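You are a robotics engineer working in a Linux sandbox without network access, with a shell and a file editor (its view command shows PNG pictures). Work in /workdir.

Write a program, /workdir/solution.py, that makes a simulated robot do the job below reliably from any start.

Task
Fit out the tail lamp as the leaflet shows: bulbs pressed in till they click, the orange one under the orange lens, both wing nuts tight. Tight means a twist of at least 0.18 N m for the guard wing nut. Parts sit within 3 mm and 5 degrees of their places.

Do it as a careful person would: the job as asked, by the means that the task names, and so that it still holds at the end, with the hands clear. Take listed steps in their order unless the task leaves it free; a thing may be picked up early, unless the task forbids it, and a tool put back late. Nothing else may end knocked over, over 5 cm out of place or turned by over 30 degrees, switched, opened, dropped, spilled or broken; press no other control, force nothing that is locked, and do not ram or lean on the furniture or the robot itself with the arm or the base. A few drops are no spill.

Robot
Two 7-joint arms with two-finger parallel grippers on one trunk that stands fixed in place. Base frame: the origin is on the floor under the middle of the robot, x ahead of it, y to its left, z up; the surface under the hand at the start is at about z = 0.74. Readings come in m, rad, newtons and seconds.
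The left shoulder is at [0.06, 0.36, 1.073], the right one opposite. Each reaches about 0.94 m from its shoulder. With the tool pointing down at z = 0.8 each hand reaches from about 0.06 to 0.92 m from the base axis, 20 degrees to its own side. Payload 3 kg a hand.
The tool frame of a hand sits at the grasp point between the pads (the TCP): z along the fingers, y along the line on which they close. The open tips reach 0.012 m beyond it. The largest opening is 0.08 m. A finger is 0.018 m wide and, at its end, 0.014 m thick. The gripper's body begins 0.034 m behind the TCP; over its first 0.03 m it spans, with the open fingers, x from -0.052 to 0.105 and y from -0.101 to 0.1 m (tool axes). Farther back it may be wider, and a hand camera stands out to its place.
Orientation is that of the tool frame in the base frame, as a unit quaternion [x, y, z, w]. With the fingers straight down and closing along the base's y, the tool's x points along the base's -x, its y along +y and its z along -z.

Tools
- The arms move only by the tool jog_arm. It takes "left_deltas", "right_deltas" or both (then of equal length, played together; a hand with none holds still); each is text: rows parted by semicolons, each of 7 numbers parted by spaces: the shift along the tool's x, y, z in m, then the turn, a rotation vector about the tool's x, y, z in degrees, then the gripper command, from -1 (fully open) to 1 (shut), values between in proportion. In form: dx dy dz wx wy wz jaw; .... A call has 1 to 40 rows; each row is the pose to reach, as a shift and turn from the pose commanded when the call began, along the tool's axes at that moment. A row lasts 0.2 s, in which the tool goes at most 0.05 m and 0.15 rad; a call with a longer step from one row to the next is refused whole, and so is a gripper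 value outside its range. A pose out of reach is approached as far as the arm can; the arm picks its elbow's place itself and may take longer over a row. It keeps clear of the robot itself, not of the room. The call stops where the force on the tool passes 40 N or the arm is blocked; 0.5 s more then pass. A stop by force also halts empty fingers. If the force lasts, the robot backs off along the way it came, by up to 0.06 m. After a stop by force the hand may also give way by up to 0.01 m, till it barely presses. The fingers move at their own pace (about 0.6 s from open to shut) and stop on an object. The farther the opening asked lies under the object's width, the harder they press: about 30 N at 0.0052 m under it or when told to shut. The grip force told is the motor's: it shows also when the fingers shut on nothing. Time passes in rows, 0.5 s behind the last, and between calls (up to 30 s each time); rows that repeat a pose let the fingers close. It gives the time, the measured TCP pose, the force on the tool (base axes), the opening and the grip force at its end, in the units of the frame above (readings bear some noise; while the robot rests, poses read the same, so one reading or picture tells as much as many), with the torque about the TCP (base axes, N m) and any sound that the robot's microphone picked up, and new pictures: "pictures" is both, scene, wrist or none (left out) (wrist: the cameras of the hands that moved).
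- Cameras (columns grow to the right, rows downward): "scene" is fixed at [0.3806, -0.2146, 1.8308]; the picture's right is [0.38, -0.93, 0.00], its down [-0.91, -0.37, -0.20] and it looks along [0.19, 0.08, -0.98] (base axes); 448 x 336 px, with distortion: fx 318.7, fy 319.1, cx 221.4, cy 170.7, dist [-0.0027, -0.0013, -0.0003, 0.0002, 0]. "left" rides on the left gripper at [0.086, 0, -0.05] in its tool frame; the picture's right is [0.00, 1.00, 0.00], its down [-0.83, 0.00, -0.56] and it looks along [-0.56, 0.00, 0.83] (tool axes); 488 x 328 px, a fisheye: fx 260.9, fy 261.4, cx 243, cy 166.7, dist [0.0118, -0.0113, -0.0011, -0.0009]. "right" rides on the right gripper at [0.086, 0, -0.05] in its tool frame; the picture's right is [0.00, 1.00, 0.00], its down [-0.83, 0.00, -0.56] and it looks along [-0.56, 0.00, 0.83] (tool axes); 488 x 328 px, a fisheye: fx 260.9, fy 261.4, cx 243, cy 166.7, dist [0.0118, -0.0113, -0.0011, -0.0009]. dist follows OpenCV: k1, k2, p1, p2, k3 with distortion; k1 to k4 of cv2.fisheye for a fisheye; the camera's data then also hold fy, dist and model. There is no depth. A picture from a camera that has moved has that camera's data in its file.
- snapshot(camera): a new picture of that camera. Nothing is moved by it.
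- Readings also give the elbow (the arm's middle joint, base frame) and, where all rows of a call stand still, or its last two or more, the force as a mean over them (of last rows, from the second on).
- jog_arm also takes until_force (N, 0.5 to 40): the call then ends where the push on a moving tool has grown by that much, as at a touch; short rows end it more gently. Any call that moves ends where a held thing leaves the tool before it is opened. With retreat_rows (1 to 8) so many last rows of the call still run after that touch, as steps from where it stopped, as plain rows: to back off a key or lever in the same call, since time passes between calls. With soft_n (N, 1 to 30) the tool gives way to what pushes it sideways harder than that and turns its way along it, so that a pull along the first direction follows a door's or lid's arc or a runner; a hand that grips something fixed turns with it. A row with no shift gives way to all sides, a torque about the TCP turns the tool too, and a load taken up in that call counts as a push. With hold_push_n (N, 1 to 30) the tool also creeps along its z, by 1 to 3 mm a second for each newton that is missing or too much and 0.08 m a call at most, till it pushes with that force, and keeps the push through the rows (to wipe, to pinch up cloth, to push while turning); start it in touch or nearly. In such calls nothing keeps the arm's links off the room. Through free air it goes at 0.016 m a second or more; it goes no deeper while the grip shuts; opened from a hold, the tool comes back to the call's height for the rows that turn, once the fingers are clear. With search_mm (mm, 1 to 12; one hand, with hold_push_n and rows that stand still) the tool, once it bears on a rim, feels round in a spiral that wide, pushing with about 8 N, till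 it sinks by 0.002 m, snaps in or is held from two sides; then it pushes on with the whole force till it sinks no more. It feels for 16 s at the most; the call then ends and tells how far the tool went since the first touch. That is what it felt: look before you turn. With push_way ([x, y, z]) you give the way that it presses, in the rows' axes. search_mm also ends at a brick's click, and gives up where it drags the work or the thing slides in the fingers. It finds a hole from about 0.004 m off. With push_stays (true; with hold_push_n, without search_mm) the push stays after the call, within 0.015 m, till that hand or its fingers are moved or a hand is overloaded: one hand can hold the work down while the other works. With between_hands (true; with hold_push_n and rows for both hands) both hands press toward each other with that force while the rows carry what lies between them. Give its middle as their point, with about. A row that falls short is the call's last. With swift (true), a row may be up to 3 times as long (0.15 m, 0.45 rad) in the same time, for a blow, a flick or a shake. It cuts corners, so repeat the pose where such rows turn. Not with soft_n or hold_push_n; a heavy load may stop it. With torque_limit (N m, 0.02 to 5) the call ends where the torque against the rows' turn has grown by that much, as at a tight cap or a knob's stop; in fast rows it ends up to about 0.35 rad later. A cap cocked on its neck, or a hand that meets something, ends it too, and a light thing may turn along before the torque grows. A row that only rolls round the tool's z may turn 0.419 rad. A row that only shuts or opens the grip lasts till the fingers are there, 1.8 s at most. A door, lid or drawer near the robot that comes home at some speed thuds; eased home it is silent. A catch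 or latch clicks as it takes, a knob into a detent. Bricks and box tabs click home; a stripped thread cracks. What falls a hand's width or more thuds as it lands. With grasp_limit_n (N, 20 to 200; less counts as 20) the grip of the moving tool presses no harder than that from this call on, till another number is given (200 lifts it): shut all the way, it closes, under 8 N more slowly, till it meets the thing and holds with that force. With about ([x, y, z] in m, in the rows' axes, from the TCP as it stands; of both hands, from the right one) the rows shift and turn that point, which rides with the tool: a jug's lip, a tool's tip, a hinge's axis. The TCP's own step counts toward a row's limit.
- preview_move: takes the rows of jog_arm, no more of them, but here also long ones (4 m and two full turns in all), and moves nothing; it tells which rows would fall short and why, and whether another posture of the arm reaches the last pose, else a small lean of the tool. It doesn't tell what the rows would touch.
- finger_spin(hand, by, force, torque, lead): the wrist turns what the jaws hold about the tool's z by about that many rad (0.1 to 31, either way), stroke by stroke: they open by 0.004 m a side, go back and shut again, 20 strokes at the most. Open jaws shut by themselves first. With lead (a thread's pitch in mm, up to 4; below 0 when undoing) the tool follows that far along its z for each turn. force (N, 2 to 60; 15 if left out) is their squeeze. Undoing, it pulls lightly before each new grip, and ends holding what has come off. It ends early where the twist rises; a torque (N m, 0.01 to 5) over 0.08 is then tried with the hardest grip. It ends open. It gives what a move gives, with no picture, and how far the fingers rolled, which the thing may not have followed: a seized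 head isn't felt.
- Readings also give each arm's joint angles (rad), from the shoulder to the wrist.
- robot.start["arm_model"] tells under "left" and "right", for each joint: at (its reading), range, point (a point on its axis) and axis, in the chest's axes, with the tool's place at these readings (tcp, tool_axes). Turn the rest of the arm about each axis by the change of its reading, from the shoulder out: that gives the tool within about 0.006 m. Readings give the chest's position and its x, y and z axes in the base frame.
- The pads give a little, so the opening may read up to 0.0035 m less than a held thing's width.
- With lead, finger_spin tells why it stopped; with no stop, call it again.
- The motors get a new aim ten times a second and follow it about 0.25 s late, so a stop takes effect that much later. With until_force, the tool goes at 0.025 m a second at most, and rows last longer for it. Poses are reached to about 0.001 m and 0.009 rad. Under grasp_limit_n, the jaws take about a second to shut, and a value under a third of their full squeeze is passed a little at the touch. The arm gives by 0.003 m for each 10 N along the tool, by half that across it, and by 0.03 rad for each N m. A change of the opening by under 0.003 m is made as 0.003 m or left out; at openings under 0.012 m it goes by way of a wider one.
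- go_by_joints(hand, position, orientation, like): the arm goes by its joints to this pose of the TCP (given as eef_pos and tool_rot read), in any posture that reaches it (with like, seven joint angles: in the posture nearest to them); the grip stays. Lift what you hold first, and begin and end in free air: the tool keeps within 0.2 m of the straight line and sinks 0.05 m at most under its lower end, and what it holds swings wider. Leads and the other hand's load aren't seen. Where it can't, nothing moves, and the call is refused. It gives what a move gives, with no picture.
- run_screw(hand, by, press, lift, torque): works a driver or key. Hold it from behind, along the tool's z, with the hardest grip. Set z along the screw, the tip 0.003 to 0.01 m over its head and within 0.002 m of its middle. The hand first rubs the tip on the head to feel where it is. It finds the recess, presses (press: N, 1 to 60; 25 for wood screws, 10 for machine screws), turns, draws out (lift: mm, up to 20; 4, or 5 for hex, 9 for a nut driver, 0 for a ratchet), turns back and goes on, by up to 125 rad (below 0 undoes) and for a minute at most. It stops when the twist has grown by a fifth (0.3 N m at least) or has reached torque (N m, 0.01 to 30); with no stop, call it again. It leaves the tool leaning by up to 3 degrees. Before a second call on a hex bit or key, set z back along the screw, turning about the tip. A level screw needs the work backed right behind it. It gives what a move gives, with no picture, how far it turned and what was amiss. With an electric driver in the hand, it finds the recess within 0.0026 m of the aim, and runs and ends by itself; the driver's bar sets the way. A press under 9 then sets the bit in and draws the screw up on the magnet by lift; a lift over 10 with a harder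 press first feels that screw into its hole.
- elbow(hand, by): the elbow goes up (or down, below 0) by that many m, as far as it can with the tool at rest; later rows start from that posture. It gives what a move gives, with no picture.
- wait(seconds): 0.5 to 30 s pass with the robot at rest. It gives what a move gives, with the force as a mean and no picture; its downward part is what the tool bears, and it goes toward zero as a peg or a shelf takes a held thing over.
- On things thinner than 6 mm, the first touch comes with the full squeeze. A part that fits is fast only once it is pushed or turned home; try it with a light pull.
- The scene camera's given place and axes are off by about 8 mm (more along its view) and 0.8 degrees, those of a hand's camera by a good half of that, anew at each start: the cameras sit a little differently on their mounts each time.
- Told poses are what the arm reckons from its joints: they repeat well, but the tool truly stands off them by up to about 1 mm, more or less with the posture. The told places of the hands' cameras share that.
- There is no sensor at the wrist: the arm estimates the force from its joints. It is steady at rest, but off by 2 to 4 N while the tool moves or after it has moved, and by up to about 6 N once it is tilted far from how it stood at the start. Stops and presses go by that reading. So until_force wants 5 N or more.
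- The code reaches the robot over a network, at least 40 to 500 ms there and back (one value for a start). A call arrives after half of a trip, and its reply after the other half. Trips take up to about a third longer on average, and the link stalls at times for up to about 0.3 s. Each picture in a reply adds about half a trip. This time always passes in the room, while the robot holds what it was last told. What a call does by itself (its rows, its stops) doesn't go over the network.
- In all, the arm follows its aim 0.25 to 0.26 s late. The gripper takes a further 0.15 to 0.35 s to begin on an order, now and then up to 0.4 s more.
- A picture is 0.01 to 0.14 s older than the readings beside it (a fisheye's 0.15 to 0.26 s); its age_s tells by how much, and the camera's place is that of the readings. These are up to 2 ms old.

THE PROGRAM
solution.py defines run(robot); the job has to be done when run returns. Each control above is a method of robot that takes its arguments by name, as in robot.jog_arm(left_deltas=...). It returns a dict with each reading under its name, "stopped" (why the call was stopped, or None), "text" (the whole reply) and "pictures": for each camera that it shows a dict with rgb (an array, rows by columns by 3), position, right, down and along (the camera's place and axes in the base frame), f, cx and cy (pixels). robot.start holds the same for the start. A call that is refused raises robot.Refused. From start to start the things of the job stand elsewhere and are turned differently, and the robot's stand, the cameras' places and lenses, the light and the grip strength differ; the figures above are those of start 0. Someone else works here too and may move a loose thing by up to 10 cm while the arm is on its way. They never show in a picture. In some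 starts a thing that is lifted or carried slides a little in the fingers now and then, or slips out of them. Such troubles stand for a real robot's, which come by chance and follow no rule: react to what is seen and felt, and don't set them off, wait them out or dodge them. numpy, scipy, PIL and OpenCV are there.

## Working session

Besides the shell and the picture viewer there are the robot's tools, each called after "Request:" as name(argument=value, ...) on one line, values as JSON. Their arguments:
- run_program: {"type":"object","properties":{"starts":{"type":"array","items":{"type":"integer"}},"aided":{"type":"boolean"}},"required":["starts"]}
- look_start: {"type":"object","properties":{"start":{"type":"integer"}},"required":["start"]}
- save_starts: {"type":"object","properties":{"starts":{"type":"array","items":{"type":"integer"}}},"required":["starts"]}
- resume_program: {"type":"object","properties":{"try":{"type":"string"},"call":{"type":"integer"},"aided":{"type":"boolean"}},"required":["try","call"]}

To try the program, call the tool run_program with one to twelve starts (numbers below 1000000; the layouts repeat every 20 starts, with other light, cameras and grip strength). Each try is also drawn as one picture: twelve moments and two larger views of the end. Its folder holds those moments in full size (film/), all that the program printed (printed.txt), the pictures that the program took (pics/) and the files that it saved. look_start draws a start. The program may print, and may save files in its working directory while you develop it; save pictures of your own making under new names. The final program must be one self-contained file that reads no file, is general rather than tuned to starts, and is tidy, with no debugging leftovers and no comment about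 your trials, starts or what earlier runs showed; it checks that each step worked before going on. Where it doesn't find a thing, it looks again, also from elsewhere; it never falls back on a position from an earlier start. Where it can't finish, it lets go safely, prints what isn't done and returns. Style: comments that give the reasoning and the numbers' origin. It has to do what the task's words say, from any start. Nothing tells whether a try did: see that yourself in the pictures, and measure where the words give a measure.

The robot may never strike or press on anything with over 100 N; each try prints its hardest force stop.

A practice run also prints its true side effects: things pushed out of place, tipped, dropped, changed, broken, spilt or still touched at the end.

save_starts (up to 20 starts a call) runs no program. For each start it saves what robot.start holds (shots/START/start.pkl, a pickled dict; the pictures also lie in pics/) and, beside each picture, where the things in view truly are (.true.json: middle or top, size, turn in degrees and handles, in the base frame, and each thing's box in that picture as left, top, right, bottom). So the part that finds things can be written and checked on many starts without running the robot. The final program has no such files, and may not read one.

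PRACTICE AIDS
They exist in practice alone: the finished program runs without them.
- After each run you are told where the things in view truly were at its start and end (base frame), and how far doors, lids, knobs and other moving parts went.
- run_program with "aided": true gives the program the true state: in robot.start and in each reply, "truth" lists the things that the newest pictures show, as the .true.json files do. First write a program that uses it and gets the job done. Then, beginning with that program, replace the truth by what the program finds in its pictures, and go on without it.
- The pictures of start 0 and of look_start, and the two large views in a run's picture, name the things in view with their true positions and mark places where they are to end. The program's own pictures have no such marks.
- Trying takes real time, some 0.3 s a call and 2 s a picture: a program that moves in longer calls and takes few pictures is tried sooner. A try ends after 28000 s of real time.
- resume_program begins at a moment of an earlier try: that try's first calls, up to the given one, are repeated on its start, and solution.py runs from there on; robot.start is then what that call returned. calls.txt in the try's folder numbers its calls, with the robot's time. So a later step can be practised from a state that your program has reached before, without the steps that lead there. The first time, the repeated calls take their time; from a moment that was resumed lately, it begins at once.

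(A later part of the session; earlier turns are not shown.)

```bash
cd /workdir && ls -la . src dev && wc -l src/*.py && cat src/a_base.py src/ba_view.py
```

```text
.:
total 164
drwxr-xr-x  9 agent agent  4096 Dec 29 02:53 .
drwxr-xr-x 22 root  root   4096 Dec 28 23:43 ..
-rw-r--r--  1 agent agent  1711 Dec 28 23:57 cal0.py
-rw-r--r--  1 agent agent   443 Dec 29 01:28 crops.py
drwxr-xr-x  3 agent agent  4096 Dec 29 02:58 dev
-rw-r--r--  1 agent agent   293 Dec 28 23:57 fix0.pkl
-rw-r--r--  1 agent agent   112 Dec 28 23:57 lp.py
-rw-r--r--  1 agent agent  2149 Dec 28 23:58 m0.py
-rw-r--r--  1 agent agent  1848 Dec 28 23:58 m1.py
-rw-r--r--  1 agent agent   381 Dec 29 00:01 m2.py
-rw-r--r--  1 agent agent   363 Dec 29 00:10 m3.py
-rw-r--r--  1 agent agent   541 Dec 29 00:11 m4.py
-rw-r--r--  1 agent agent   773 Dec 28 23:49 mont.py
drwxr-xr-x  2 agent agent  4096 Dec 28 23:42 pics
drwxr-xr-x 35 agent agent  4096 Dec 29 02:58 runs
drwxr-xr-x 22 agent agent  4096 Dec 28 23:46 shots
-rw-r--r--  1 agent agent 62879 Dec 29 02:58 solution.py
drwxr-xr-x  2 agent agent  4096 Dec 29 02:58 src
drwxr-xr-x  3 agent agent  4096 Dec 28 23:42 start0
-rw-r--r--  1 agent agent   865 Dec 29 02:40 t1.py
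-rw-r--r--  1 agent agent   623 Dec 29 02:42 t2.py
-rw-r--r--  1 agent agent  1271 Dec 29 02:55 t3.py
-rw-r--r--  1 agent agent  1095 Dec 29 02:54 t4.py
-rw-r--r--  1 agent agent   361 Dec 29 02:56 t5.py
-rw-r--r--  1 agent agent   801 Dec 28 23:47 truth.py
drwxr-xr-x  2 agent agent  4096 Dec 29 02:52 v

dev:
total 44
drwxr-xr-x 3 agent agent 4096 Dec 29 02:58 .
drwxr-xr-x 9 agent agent 4096 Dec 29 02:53 ..
-rw-r--r-- 1 agent agent 1638 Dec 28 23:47 base0.py
-rw-r--r-- 1 agent agent 3869 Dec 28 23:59 base1.py
-rwxr-xr-x 1 agent agent  265 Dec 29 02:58 build.sh
-rw-r--r-- 1 agent agent 1838 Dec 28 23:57 cam0.py
-rw-r--r-- 1 agent agent 2640 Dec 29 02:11 collect.py
-rw-r--r-- 1 agent agent 1493 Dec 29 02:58 e1.py
-rw-r--r-- 1 agent agent 2793 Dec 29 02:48 ld.py
-rw-r--r-- 1 agent agent 3901 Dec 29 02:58 rec.py
drwxr-xr-x 2 agent agent 4096 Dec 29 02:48 src_v1

src:
total 80
drwxr-xr-x 2 agent agent  4096 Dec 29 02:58 .
drwxr-xr-x 9 agent agent  4096 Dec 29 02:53 ..
-rw-r--r-- 1 agent agent  4564 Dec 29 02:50 a_base.py
-rw-r--r-- 1 agent agent  4890 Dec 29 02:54 ba_view.py
-rw-r--r-- 1 agent agent 11330 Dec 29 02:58 bb_parts.py
-rw-r--r-- 1 agent agent  7652 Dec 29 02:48 c_hand.py
-rw-r--r-- 1 agent agent  4392 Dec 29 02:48 d_lamp.py
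-rw-r--r-- 1 agent agent  6139 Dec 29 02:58 e_bench.py
-rw-r--r-- 1 agent agent  6331 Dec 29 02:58 f_grasps.py
-rw-r--r-- 1 agent agent 12187 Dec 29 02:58 g_worker.py
  127 src/a_base.py
  101 src/ba_view.py
  221 src/bb_parts.py
  169 src/c_hand.py
   93 src/d_lamp.py
  113 src/e_bench.py
  120 src/f_grasps.py
  216 src/g_worker.py
 1160 total
"""Fit out the tail lamp in the leaflet's order: bulbs, reflector bowls, lenses, guard, wing nuts."""
from dataclasses import dataclass
from functools import cached_property, lru_cache
from itertools import product

import cv2
import numpy as np
from scipy.optimize import least_squares
from scipy.spatial.transform import Rotation

# ------------------------------------------------------------------------------------------------
# Geometry. Lengths are in metres and angles in degrees.
# ------------------------------------------------------------------------------------------------

MM = 0.001
X, Y, Z = np.eye(3)
DOWN = np.diag([-1.0, 1.0, -1.0])  # fingers straight down, camera on the robot's side


def unit(v):
    return np.asarray(v, float) / max(np.linalg.norm(v), 1e-12)


def turn(axis, degrees):
    return Rotation.from_rotvec(np.radians(degrees) * unit(axis)).as_matrix()


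def way(degrees):
    """The level direction with this bearing."""
    return turn(Z, degrees)[:, 0]


def bearing(v):
    return np.degrees(np.arctan2(v[1], v[0]))


def angle_between(a, b):
    return np.degrees(np.arccos(np.clip(unit(a) @ unit(b), -1, 1)))


def wrap(degrees, period=360):
    return (degrees + period / 2) % period - period / 2


def frame(x, z):
    """The axes whose z is as given and whose x lies nearest to the one given."""
    z = unit(z)
    x = unit(x - z * (x @ z))
    return np.column_stack([x, np.cross(z, x), z])


def tool(yaw, lean=0.0, toward=0.0):
    """DOWN turned by yaw, then leant so that the fingers point that far toward a bearing."""
    return turn(way(toward - 90), lean) @ turn(Z, yaw) @ DOWN


def level_distance(a, b):
    return np.hypot(a[0] - b[0], a[1] - b[1])


def at_height(point, z):
    return np.array([point[0], point[1], z])


@dataclass(eq=False)
class Block:
    """A box whose edges along its own z are rounded; fully rounded, it is a cylinder."""
    centre: np.ndarray
    axes: np.ndarray
    half: np.ndarray
    rounding: float = 0.0

    def placed(self, origin, axes):
        return Block(origin + axes @ self.centre, axes @ self.axes, self.half, self.rounding)

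    def grown(self, margin):
        return Block(self.centre, self.axes, self.half + margin, self.rounding)

    def distance(self, points):
        """From the points to the block; below 0 inside it."""
        q = np.abs((points - self.centre) @ self.axes) - self.half
        x, y = q[..., 0] + self.rounding, q[..., 1] + self.rounding
        side = np.hypot(np.maximum(x, 0), np.maximum(y, 0)) + np.minimum(np.maximum(x, y), 0) - self.rounding
        end = q[..., 2]
        return np.hypot(np.maximum(side, 0), np.maximum(end, 0)) + np.minimum(np.maximum(side, end), 0)

    def crossed(self, origin, rays):
        """Which of the rays (3 by n) from the origin meet the box."""
        start = (origin - self.centre) @ self.axes
        rate = 1 / (self.axes.T.astype(np.float32) @ rays + 1e-12)
        middle = rate * -start[:, None].astype(np.float32)
        spread = np.abs(rate) * self.half[:, None].astype(np.float32)
        return np.maximum((middle - spread).max(0), 0) < (middle + spread).min(0)

    def skin(self, step):
        """Points all over the surface, about a step apart."""
        lines = [np.linspace(-h, h, int(np.ceil(2 * h / step)) + 1) for h in self.half]
        local = np.stack(np.meshgrid(*lines), -1).reshape(-1, 3)
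        local = local[np.isclose(np.abs(local), self.half).any(1)]
        core = np.clip(local[:, :2], self.rounding - self.half[:2], self.half[:2] - self.rounding)
        out = local[:, :2] - core
        local[:, :2] = core + out * np.minimum(1, self.rounding / (np.hypot(*out.T) + 1e-12))[:, None]
        return self.centre + local @ self.axes.T


def block(xs, ys, zs, rounding=0):
    """A block from its bounds in mm."""
    bounds = np.array([xs, ys, zs]) * MM
    return Block(bounds.mean(1), np.eye(3), np.ptp(bounds, axis=1) / 2, rounding * MM)


def distances(points, blocks, cap):
    """From each point to the nearest block, up to the cap."""
    flat = points.reshape(-1, 3)
    nearest = np.full(len(flat), cap)
    for b in blocks:
        bound, near = np.abs(b.axes) @ b.half + cap, np.arange(len(flat))
        for axis in (2, 1, 0):
            near = near[np.abs(flat[near, axis] - b.centre[axis]) < bound[axis]]
        nearest[near] = np.minimum(nearest[near], b.distance(flat[near]))
    return nearest.reshape(points.shape[:-1])


class Trouble(Exception):
    """One attempt at a step went wrong; the step looks again and may be tried anew."""


# ------------------------------------------------------------------------------------------------
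# Pictures
# ------------------------------------------------------------------------------------------------

CAMERA_AT = np.array([0.086, 0.0, -0.05])  # place and line of sight of a hand camera, tool axes
CAMERA_ALONG = np.array([-0.5625, 0.0, 0.8268])


class View:
    """A fisheye picture of a hand's camera, with that camera's calibration applied."""

    def __init__(self, picture, mount, dark_grey, bias):
        self.rgb = picture["rgb"].astype(np.float32)
        self.focal = np.array([picture["f"], picture["fy"]])
        self.centre = np.array([picture["cx"], picture["cy"]])
        self.bend = np.append(picture["dist"][::-1], 1.0)
        self.told_place = picture["position"] - bias
        told = np.column_stack([picture["right"], picture["down"], picture["along"]])
        self.told_axes = Rotation.from_matrix(told).as_matrix()
        self.hidden = np.zeros(self.rgb.shape[:2], np.uint8)  # 1 where something else is in the way
        self.calibrate(mount, dark_grey)

    def calibrate(self, mount, dark_grey):
        """`mount` corrects the camera's told place (shift, turn); `dark_grey` is the housing's colour."""
        self.place = self.told_place + self.told_axes @ mount[:3]
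        self.axes = self.told_axes @ Rotation.from_rotvec(mount[3:]).as_matrix()
        self.dark_grey, self.maps = dark_grey, {}

    def pixels(self, points):
        q = (np.asarray(points) - self.place) @ self.axes
        off_axis = np.hypot(q[..., 0], q[..., 1]) + 1e-12
        theta = np.arctan2(off_axis, q[..., 2])
        bent = theta * np.polyval(self.bend, np.minimum(theta * theta, 1.7))
        return q[..., :2] * (bent / off_axis)[..., None] * self.focal + self.centre

    def sample(self, image, points):
        """The image's values at a 2-D array of points in space; 0 outside the picture."""
        return lookup(image, self.pixels(points))

    @cached_property
    def rays(self):
        """The line of sight of every pixel in the camera's axes, 3 by n."""
        rows, columns = np.indices(self.hidden.shape).reshape(2, -1)
        m = (np.column_stack([columns, rows]) - self.centre) / self.focal
        theta = bent = np.hypot(*m.T) + 1e-12
        for _ in range(3):
            theta = bent / np.polyval(self.bend, theta * theta)
        return np.vstack([m.T * np.sin(theta) / bent, np.cos(theta)]).astype(np.float32)

    def hide(self, blocks):
        for b in blocks:
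            in_view = b.placed(-self.place @ self.axes, self.axes.T)
            self.hidden |= in_view.crossed(np.zeros(3), self.rays).reshape(self.hidden.shape)

    def unlikeness(self, colour):
        """How far each pixel is from a colour: about 0 on the part, over 2 on the wood round it.

        Colours are log ratios, with the housing as 0. In `warm` (red over blue) grey things lie
        within 0.1 of 0, the table at 0.2 to 0.45, the board near 0.5 and orange plastic over 1.
        """
        if colour not in self.maps:
            smooth = cv2.GaussianBlur(self.rgb, (0, 0), 0.6)
            r, g, b = np.log(smooth / self.dark_grey + 0.06).astype(np.float32).transpose(2, 0, 1)
            warm = r - b
            grey = excess(warm, 0.04, 0.1) + excess(0.55, b, 0.2)
            orange = excess(1.25, warm, 0.28) + excess(r - g, 0.62, 0.1) + excess(0.9, r, 0.3)
            glint = excess(230, smooth.min(2), 20)  # burnt out, so without a colour
            self.maps[colour] = np.minimum(6, {
                "grey": grey,
                "white": excess(warm, 0.04, 0.1) + excess(0.75, b, 0.2),
                "orange": orange,
                "orange and grey": cv2.morphologyEx(np.minimum(grey, orange), cv2.MORPH_OPEN, np.ones((3, 3))),
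                "mirror": excess(warm, 0.08, 0.1) + excess(0.4, b, 0.4),
                "red": excess(0.9, r - g, 0.2),
                "brass": np.minimum(excess(0.35, (g - b) - 2 * (r - g), 0.12), glint),
            }[colour])
        return self.maps[colour]

    def likeness(self, colour):
        """+1 where a pixel has this colour, -1 where it hasn't, 0 where the view is blocked."""
        return np.clip(1.4 - self.unlikeness(colour), -1, 1) * (self.hidden == 0)


def excess(value, bound, scale):
    return np.maximum(value - bound, 0) / scale


def lookup(image, pixels):
    if pixels.size == 0:
        return np.zeros(pixels.shape[:-1], image.dtype)
    pixels = pixels.astype(np.float32)
    return cv2.remap(image, pixels[..., 0], pixels[..., 1], cv2.INTER_LINEAR)


def grid(centre, half_x, half_y, step):
    """A level lattice of points: rows run along x and columns along y."""
    gx, gy = np.meshgrid(np.arange(-half_x, half_x + 1e-9, step),
                         np.arange(-half_y, half_y + 1e-9, step), indexing="ij")
    return np.stack([gx, gy, 0 * gx], -1) + centre
```

```bash
cd /workdir && cat src/bb_parts.py src/c_hand.py
```

```text
# ------------------------------------------------------------------------------------------------
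# The parts' shapes (in mm, measured from pictures and with the fingers), and their fit to pictures
# ------------------------------------------------------------------------------------------------

SOCKET_YS = (0.126, 0.042, -0.042, -0.126)  # along the lamp, from its left end
STUD_Y = 0.177


def turned(*rings, y=0):
    """The corners of a round body, from (radius, height) pairs."""
    circle = np.exp(2j * np.pi * np.arange(32) / 32)
    return np.array([(r * c.real, y + r * c.imag, z) for r, z in rings for c in circle]) * MM


def box(xs, ys, zs):
    return np.array(list(product(xs, ys, zs)), float) * MM


def wing(side):
    edge = ((6, -8.5), (11.7, -4.5), (16, 2.3), (15.2, 7.3), (12.6, 9.5), (8, 6.8), (5.1, 0))
    return np.array([(side * x, y, z) for x, z in edge for y in (-1.5, 1.5)]) * MM


def guard_pieces():
    """Plate, holes and bar. Long pieces are cut up, since a fisheye bends their edges."""
    plate = [box((-40, 40), (y, y + 44), (-19, -17)) for y in range(-176, 176, 44)]
    ends = [np.vstack([turned((12, -19), (12, -17), y=y) + [x, 0, 0] for x in (-0.028, 0.028)]) for y in (-176, 176)]
    holes = [turned((29.3, -18), y=y / MM) for y in SOCKET_YS]
    bar = [box((-7, 7), (y, y + 40), (13, 19)) for y in range(-140, 140, 40)]
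    return [(c, 1) for c in plate + ends] + [(c, 0) for c in holes] + [(c, 1) for c in bar]


@dataclass(eq=False)
class Kind:
    """A kind of part. Its frame has its origin in its middle and z up as it sits in the lamp."""
    name: str
    count: int
    colour: str  # of its outline
    mark: str  # the colour that tells it from other kinds
    pieces: list  # convex bodies, as (corners, 1), and holes through those before, as (corners, 0)
    blocks: list  # what the hands must keep clear of
    rests: list  # how it can lie: (axes, height of its middle over the surface)
    yaws: range  # the turns at which it is looked for
    jolts: list  # turns in its own frame that lead from one likely wrong fit to the right one
    least_fill: float = -0.1  # see Part.filled
    grip: float = 25  # N


def bulb_kind(name, count, colour, mark, least_fill):
    glass = turned((7.5, -7), (9.8, -3), (10, 0), (10, 14), (8.9, 18.5), (5.2, 22), (0, 23))
    pieces = [(box((-7.5, 7.5), (-1.7, 1.7), (-23, -12)), 1), (turned((10, -12.5), (10, -7)), 1), (glass, 1)]
    blocks = [block((-10, 10), (-10, 10), (-12.5, 22), 10), block((-7, 7), (-7, 7), (-23, -12), 7)]
    jolts = [turn(X, 180), turn(Z, 60), turn(Z, -60), turn(X, 180) @ turn(Z, 90), turn(X, 25), turn(X, -25)]
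    return Kind(name, count, colour, mark, pieces, blocks, [(turn(Y, 90), 0.010)], range(0, 360, 20), jolts, least_fill)


def round_kind(name, count, colour, pieces, blocks, height):
    jolts = [turn(way(b), 16) for b in range(0, 360, 90)]
    return Kind(name, count, colour, colour, pieces, blocks, [(np.eye(3), height)], range(1), jolts)


def lens_kind(colour, count):
    pieces = [(turned((28.5, -15.5), (28.5, -9), (26, 11.5), (14, 14.6), (0, 15.5)), 1),
              (turned((33, -10), (33, -8)), 1)]
    blocks = [block((-28.5, 28.5), (-28.5, 28.5), (-15.5, 15.5), 28.5), block((-33, 33), (-33, 33), (-10, -8), 33)]
    return round_kind(f"{colour} lens", count, colour, pieces, blocks, 0.0155)


CLEAR_BULB = bulb_kind("clear bulb", 3, "grey", "grey", -0.1)
ORANGE_BULB = bulb_kind("orange bulb", 1, "orange and grey", "orange", -0.5)
ORANGE_LENS, RED_LENS, WHITE_LENS = lens_kind("orange", 1), lens_kind("red", 2), lens_kind("white", 1)
# A bowl's outer wall mirrors the wood, so only its mouth and the hole in its floor show.
BOWL = round_kind("bowl", 4, "mirror", [(turned((29, 11)), 1), (turned((11.5, -9)), 0)],
                  [block((-29, 29), (-29, 29), (-11, 11), 29)], 0.011)
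GUARD = Kind("guard", 1, "grey", "grey", guard_pieces(),
             [block((-40, 40), (-188, 188), (-19, -17), 12), block((-7, 7), (-140, 140), (-17, 19))],
             [(np.eye(3), 0.019)], range(-90, 90, 3), [], grip=60)
# A nut lies on its body and one wing tip, rolled by 18 degrees, or stands on its base.
NUT = Kind("wing nut", 2, "brass", "brass", [(turned((6.9, -9.5), (6.9, 0)), 1), (wing(1), 1), (wing(-1), 1)],
           [block((-7, 7), (-7, 7), (-9.5, 0), 7), block((-16, 16), (-1.5, 1.5), (-5, 9.5))],
           [(turn(X, 90) @ turn(Z, roll), 0.007) for roll in (-18, 18)] + [(np.eye(3), 0.0095)], range(0, 360, 20),
           [turn(Z, 36), turn(Z, -36), turn(X, 45), turn(X, -45), turn(Y, 45), turn(Y, -45), turn(X, 90),
            turn(X, -90), turn(Z, 90)])
KINDS = (RED_LENS, ORANGE_LENS, GUARD, WHITE_LENS, BOWL, ORANGE_BULB, CLEAR_BULB, NUT)  # the plainest first


@dataclass(eq=False)
class Part:
    kind: Kind
    centre: np.ndarray
    axes: np.ndarray
    match: float = 0.0  # how well the pictures bear out its outline, 0 to 1

    def at(self, local):
        return self.centre + np.asarray(local) @ self.axes.T

    def placed(self, origin, axes):
        return Part(self.kind, origin + axes @ self.centre, axes @ self.axes, self.match)

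    def within(self, origin, axes):
        """The same part, told in another frame."""
        return self.placed(-origin @ axes, axes.T)

    @property
    def blocks(self):
        return [b.placed(self.centre, self.axes) for b in self.kind.blocks]

    @property
    def corners(self):
        return self.at(np.vstack([corners for corners, _ in self.kind.pieces]))

    @property
    def skin(self):
        return np.vstack([b.skin(0.004) for b in self.blocks])

    @property
    def tilt(self):
        return angle_between(self.axes[:, 2], Z)

    def draw(self, shape, to_pixels):
        canvas = np.zeros(shape, np.uint8)
        for corners, solid in self.kind.pieces:
            hull = cv2.convexHull(np.round(to_pixels(self.at(corners)) * 16).astype(np.int32))
            cv2.fillConvexPoly(canvas, hull, solid, shift=4)
        return canvas

    def silhouette(self, view):
        return self.draw(view.hidden.shape, view.pixels)

    def outline(self, view):
        """Points on the part's outline as this view sees it, with their outward normals in the picture."""
        points, normals = [], []
        for corners, solid in self.kind.pieces:
            corners = self.at(corners)
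            uv = view.pixels(corners)
            ring = cv2.convexHull(uv.astype(np.float32), returnPoints=False)[:, 0]
            ring = np.append(ring, ring[0])
            sides = np.diff(uv[ring], axis=0)
            lengths = np.linalg.norm(sides, axis=1) + 1e-9
            along = np.append(0, np.cumsum(lengths))
            where = np.interp(np.arange(0, along[-1] - 1e-6, 2), along, np.arange(len(ring)))
            side, share = where.astype(int), (where % 1)[:, None]
            points.append(corners[ring[side]] * (1 - share) + corners[ring[side + 1]] * share)
            normals.append((sides / lengths[:, None])[side, ::-1] * [1, -1] * (1 if solid else -1))
        points, normals = np.concatenate(points), np.concatenate(normals)
        across = view.pixels(points)[:, None] + normals[:, None] * np.array([[-1.5], [2.5]])
        inside, outside = lookup(self.silhouette(view).astype(np.float32), across).T
        keep = (inside > 0.5) & (outside < 0.5)
        return points[keep], normals[keep]

    def edges(self, view, reach):
        """The visible outline points, their normals, and where along these the picture's edge lies.

        Gives that distance in pixels and the edge's strength from 0 to 1.
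        """
        points, normals = self.outline(view)
        steps = np.arange(-reach - 2, reach + 2.01, 0.25)
        across = view.pixels(points)[:, None] + normals[:, None] * steps[:, None]
        seen = lookup(1 - view.hidden, across[:, np.abs(steps) <= 2]).all(1)
        if not seen.any():
            return points[seen], normals[seen], np.zeros(0), np.zeros(0)
        profile = cv2.GaussianBlur(lookup(view.unlikeness(self.kind.colour), across[seen]), (0, 1), 2.0)
        rise = (profile[:, 12:-4] - profile[:, 4:-12]) * (1 - 0.3 * (steps[8:-8] / reach) ** 2)
        return points[seen], normals[seen], steps[8 + rise.argmax(1)], np.clip(rise.max(1) / 1.5 - 0.2, 0, 1)

    def visible(self, view):
        """The share of the part that lies in the picture and is not hidden."""
        return view.sample(1 - view.hidden, self.corners[None]).mean()

    def agreement(self, views):
        """The share of the visible outline that lies on an edge of the part's colour."""
        miss, strength = np.hstack([self.edges(view, 4)[2:] for view in views])
        return np.sum(np.exp(-((miss - 0.3) / 1.6) ** 2) * (strength > 0.25)) / max(len(miss), 20)

    def filled(self, views):
        """+1 if the colour that marks its kind fills the part's silhouette, -1 if there is none of it."""
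        values = np.concatenate([view.likeness(self.kind.mark)[self.silhouette(view) > view.hidden] for view in views])
        return values.sum() / max(len(values), 1)


def refine(part, views, slack=(0.02, 0.02, 0.02, 30, 30, 30), frame_axes=np.eye(3)):
    """Shifts and turns the part till its outline lies on the edges of its colour in all views.

    `slack` is how far it may be off along and about the frame's axes (m, degrees). One more unknown,
    an even swelling of the outline, keeps blur from being mistaken for nearness.
    """
    stiff = np.diag(np.r_[slack[:3], np.radians(slack[3:]), 0.1] ** -2.0)
    so_far = np.zeros(7)
    size = np.ptp(views[0].pixels(part.at(part.kind.pieces[-1][0])), axis=0).max()
    for reach in np.geomspace(np.clip(size / 7, 5, 16), 2, 7).round().tolist() + [2]:
        rows, misses, weights = [], [], []
        for view in views:
            points, normals, miss, strength = part.edges(view, reach)
            nudges = [np.broadcast_to(a, points.shape) for a in frame_axes.T]
            nudges += [np.cross(a, points - part.centre) for a in frame_axes.T]
            motion = (view.pixels(points + 1e-5 * np.array(nudges)) - view.pixels(points)) / 1e-5
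            rows.append(np.column_stack([*(motion * normals).sum(2), np.ones(len(points))]))
            misses.append(miss - so_far[6])
            weights.append(strength / (1 + (misses[-1] / (0.4 * reach)) ** 2))
        rows, misses, weights = np.concatenate(rows), np.concatenate(misses), np.concatenate(weights)
        step = np.linalg.solve(rows.T * weights @ rows + stiff, rows.T * weights @ misses - stiff @ so_far)
        so_far += step
        spin = Rotation.from_rotvec(frame_axes @ step[3:6]).as_matrix()
        part = Part(part.kind, part.centre + frame_axes @ step[:3], spin @ part.axes)
    part.match = part.agreement(views)
    return part


def settle(part, views):
    """Refines from the given pose, and from poses that are easily mistaken for the one found."""
    slack = (0.02, 0.02, 0.02, 30, 30, 30) if len(views) > 1 else (0.02, 0.02, 0.001, 5, 5, 30)
    best = refine(part, views, slack)
    bulk = (part.corners.mean(0) - part.centre) @ part.axes
    for jolt in part.kind.jolts:
        if best.match < 0.85:
            axes = best.axes @ jolt
            other = refine(Part(part.kind, best.at(bulk) - axes @ bulk, axes), views, slack)
            best = other if other.match > best.match else best
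    return best


# ------------------------------------------------------------------------------------------------
# Arms
# ------------------------------------------------------------------------------------------------

# The hand's shape in its tool frame: the gripper's body, a bracket, the camera and the wrist.
BODY_BLOCKS = [block((-20, 20), (-102, 102), (-110, -34)), block((-52, -20), (-16, 16), (-80, -45)),
               block((20, 112), (-13, 13), (-85, -50)), block((-48, 48), (-48, 48), (-230, -110), 48)]
FINGERTIP = 0.012  # beyond the TCP


def finger_blocks(opening):
    """Both fingers in the tool frame; each slants outward from its pad up to the body."""
    w = opening / MM / 2
    return [block((-x, x), (side * (w + inner), side * (w + outer)), zs) for side in (1, -1)
            for x, inner, outer, zs in ((9, 0, 14, (-8, 12)), (10, 3, 20, (-17, -8)), (11, 6, 27, (-34, -17)))]


def sighting(point, distance, axes):
    """The pose with these axes that has the point in the middle of the hand's picture."""
    return point - axes @ (CAMERA_AT + CAMERA_ALONG * distance), axes


class Hand:
    """One arm with its gripper and camera. A pose is (TCP, tool axes) in the base frame."""

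    def __init__(self, robot, readings, name):
        self.robot, self.readings, self.name = robot, readings, name
        self.side = 1 if name == "left" else -1
        self.shoulder = np.array([0.06, 0.36 * self.side, 1.073])
        self.opening = self.width  # the opening last asked for
        self.held = None  # the part in the fingers, told in the tool frame
        # Set by calibration: the camera's seat and colour cast, and what this arm tells too much.
        self.mount, self.dark_grey, self.bias = np.zeros(6), np.ones(3), np.zeros(3)

    def read(self, key):
        return self.readings[f"{self.name}_{key}"]

    @property
    def tcp(self):
        return self.read("eef_pos") - self.bias

    @property
    def axes(self):
        return Rotation.from_quat(self.read("tool_rot")).as_matrix()

    @property
    def width(self):
        return self.read("gripper_width")

    @property
    def blocks(self):
        return [b.placed(self.tcp, self.axes) for b in finger_blocks(self.width) + BODY_BLOCKS]

    def outward(self, point):
        return bearing(point - self.shoulder)

    def easy_yaw(self, point):
        """The yaw at which the last joint stands in the middle of its range of 328 degrees."""
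        return self.outward(point) - 45 * self.side

    def lean_and_yaw(self, point, axes):
        """Splits an orientation; the yaw is unwrapped so that no turn runs through the joint's stop."""
        hinge = np.cross(-Z, axes[:, 2])
        lean = unit(hinge) * np.arctan2(np.linalg.norm(hinge), -axes[2, 2])
        yaw = bearing(Rotation.from_rotvec(-lean).as_matrix() @ axes @ DOWN[:, 0])
        easy = self.easy_yaw(point)
        return lean, easy + wrap(yaw - easy)

    def wring(self, point, axes):
        """How far the last joint stands from the middle of its range in this pose."""
        return abs(self.lean_and_yaw(point, axes)[1] - self.easy_yaw(point))

    def within_reach(self, point, axes):
        """A quick test, from the arm's model.

        The wrist lies 0.21 m behind the TCP and 0.088 m off the tool's axis, and the stretched arm
        puts it 0.719 m from the shoulder.
        """
        along, *across = (point - 0.21 * axes[:, 2] - self.shoulder) @ axes[:, ::-1]
        return np.hypot(np.hypot(*across) - 0.088, along) < 0.711 and self.wring(point, axes) < 154

    def reaches(self, pose):
        """The robot's own test of a pose."""
        rows = self.steps([pose], stride=0.15, swing=30.0)
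        return "fall short" not in self.robot.preview_move(**self.deltas(rows))["text"]

    def steps(self, poses, stride=0.045, swing=8.0):
        """Cuts the way through the poses into rows of at most this stride and swing."""
        rows, (p0, r0) = [], (self.tcp, self.axes)
        for p1, r1 in poses:
            (lean0, yaw0), (lean1, yaw1) = self.lean_and_yaw(p0, r0), self.lean_and_yaw(p1, r1)
            angle = np.degrees(np.linalg.norm(lean1 - lean0)) + abs(yaw1 - yaw0)
            count = int(max(1, np.ceil(np.linalg.norm(p1 - p0) / stride), np.ceil(angle / swing)))
            for f in np.arange(1, count + 1) / count:
                lean = Rotation.from_rotvec(lean0 + f * (lean1 - lean0)).as_matrix()
                rows.append((p0 + f * (p1 - p0), lean @ tool(yaw0 + f * (yaw1 - yaw0))))
            p0, r0 = p1, r1
        return rows

    def deltas(self, rows):
        p0, r0 = self.tcp, self.axes
        jaw = np.clip(1 - self.opening / 0.04, -1, 1)
        numbers = [[*(r0.T @ (p - p0)), *Rotation.from_matrix(r0.T @ r).as_rotvec(degrees=True), jaw]
                   for p, r in rows]
        return {f"{self.name}_deltas": ";".join(" ".join(f"{v:.5f}" for v in row) for row in numbers)}

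    def jog(self, deltas, **options):
        """One call; tells why it was stopped ('' if it wasn't)."""
        width = self.width
        try:
            reply = self.robot.jog_arm(**deltas, **options)
        except self.robot.Refused as refusal:
            raise Trouble(f"a move was refused: {refusal}")
        self.readings.clear()
        self.readings.update(reply)
        stopped = reply["stopped"] or ""
        if self.held and ("left the tool" in stopped or self.width < 0.4 * width):
            name, self.held = self.held.kind.name, None
            raise Trouble(f"the {name} slipped out of the {self.name} hand")
        return stopped

    def play(self, rows, **options):
        for first in range(0, len(rows), 40):
            stopped = self.jog(self.deltas(rows[first:first + 40]), **options)
            if stopped:
                return stopped
        return ""

    def move(self, *poses, stride=0.045):
        """Goes through free air. Each pose is told twice, so that the arm doesn't cut the corner."""
        stopped = self.play(self.steps([pose for pose in poses for _ in range(2)], stride))
        if stopped or np.linalg.norm(self.tcp - poses[-1][0]) > 0.012:
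            raise Trouble(f"the {self.name} hand did not get where it was sent ({stopped or 'out of reach'})")

    def shift(self, by, stride=0.02):
        self.move((self.tcp + by, self.axes), stride=stride)

    def home_in(self, pose):
        """The joints stick a little, so the arm lands up to a millimetre off; it is sent again if so."""
        for _ in range(4):
            if np.linalg.norm(self.tcp - pose[0]) < 0.6 * MM:
                return
            self.play(self.steps([pose, pose]))

    def feel(self, pose, force=8, stride=0.004):
        """Goes slowly toward the pose till it touches; tells how far short it stopped."""
        self.play(self.steps([pose], stride), until_force=force)
        return np.linalg.norm(self.tcp - pose[0])

    def stand(self, rows=1, **options):
        """Rows that don't move, for the grip or for the robot's own ways of pressing."""
        row = f"0 0 0 0 0 0 {np.clip(1 - self.opening / 0.04, -1, 1):.4f}"
        return self.jog({f"{self.name}_deltas": ";".join([row] * rows)}, **options)

    def shut(self, force):
        self.opening = 0.0
        self.stand(grasp_limit_n=force)

    def open(self, opening):
        self.held, self.opening = None, opening
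        self.stand()

    def look(self):
        """A new picture, with the hand's own fingers and body masked."""
        view = View(self.robot.snapshot(camera=self.name)["pictures"][self.name], self.mount, self.dark_grey, self.bias)
        view.hide([b.grown(2 * MM) for b in self.blocks[:7]])
        return view
```

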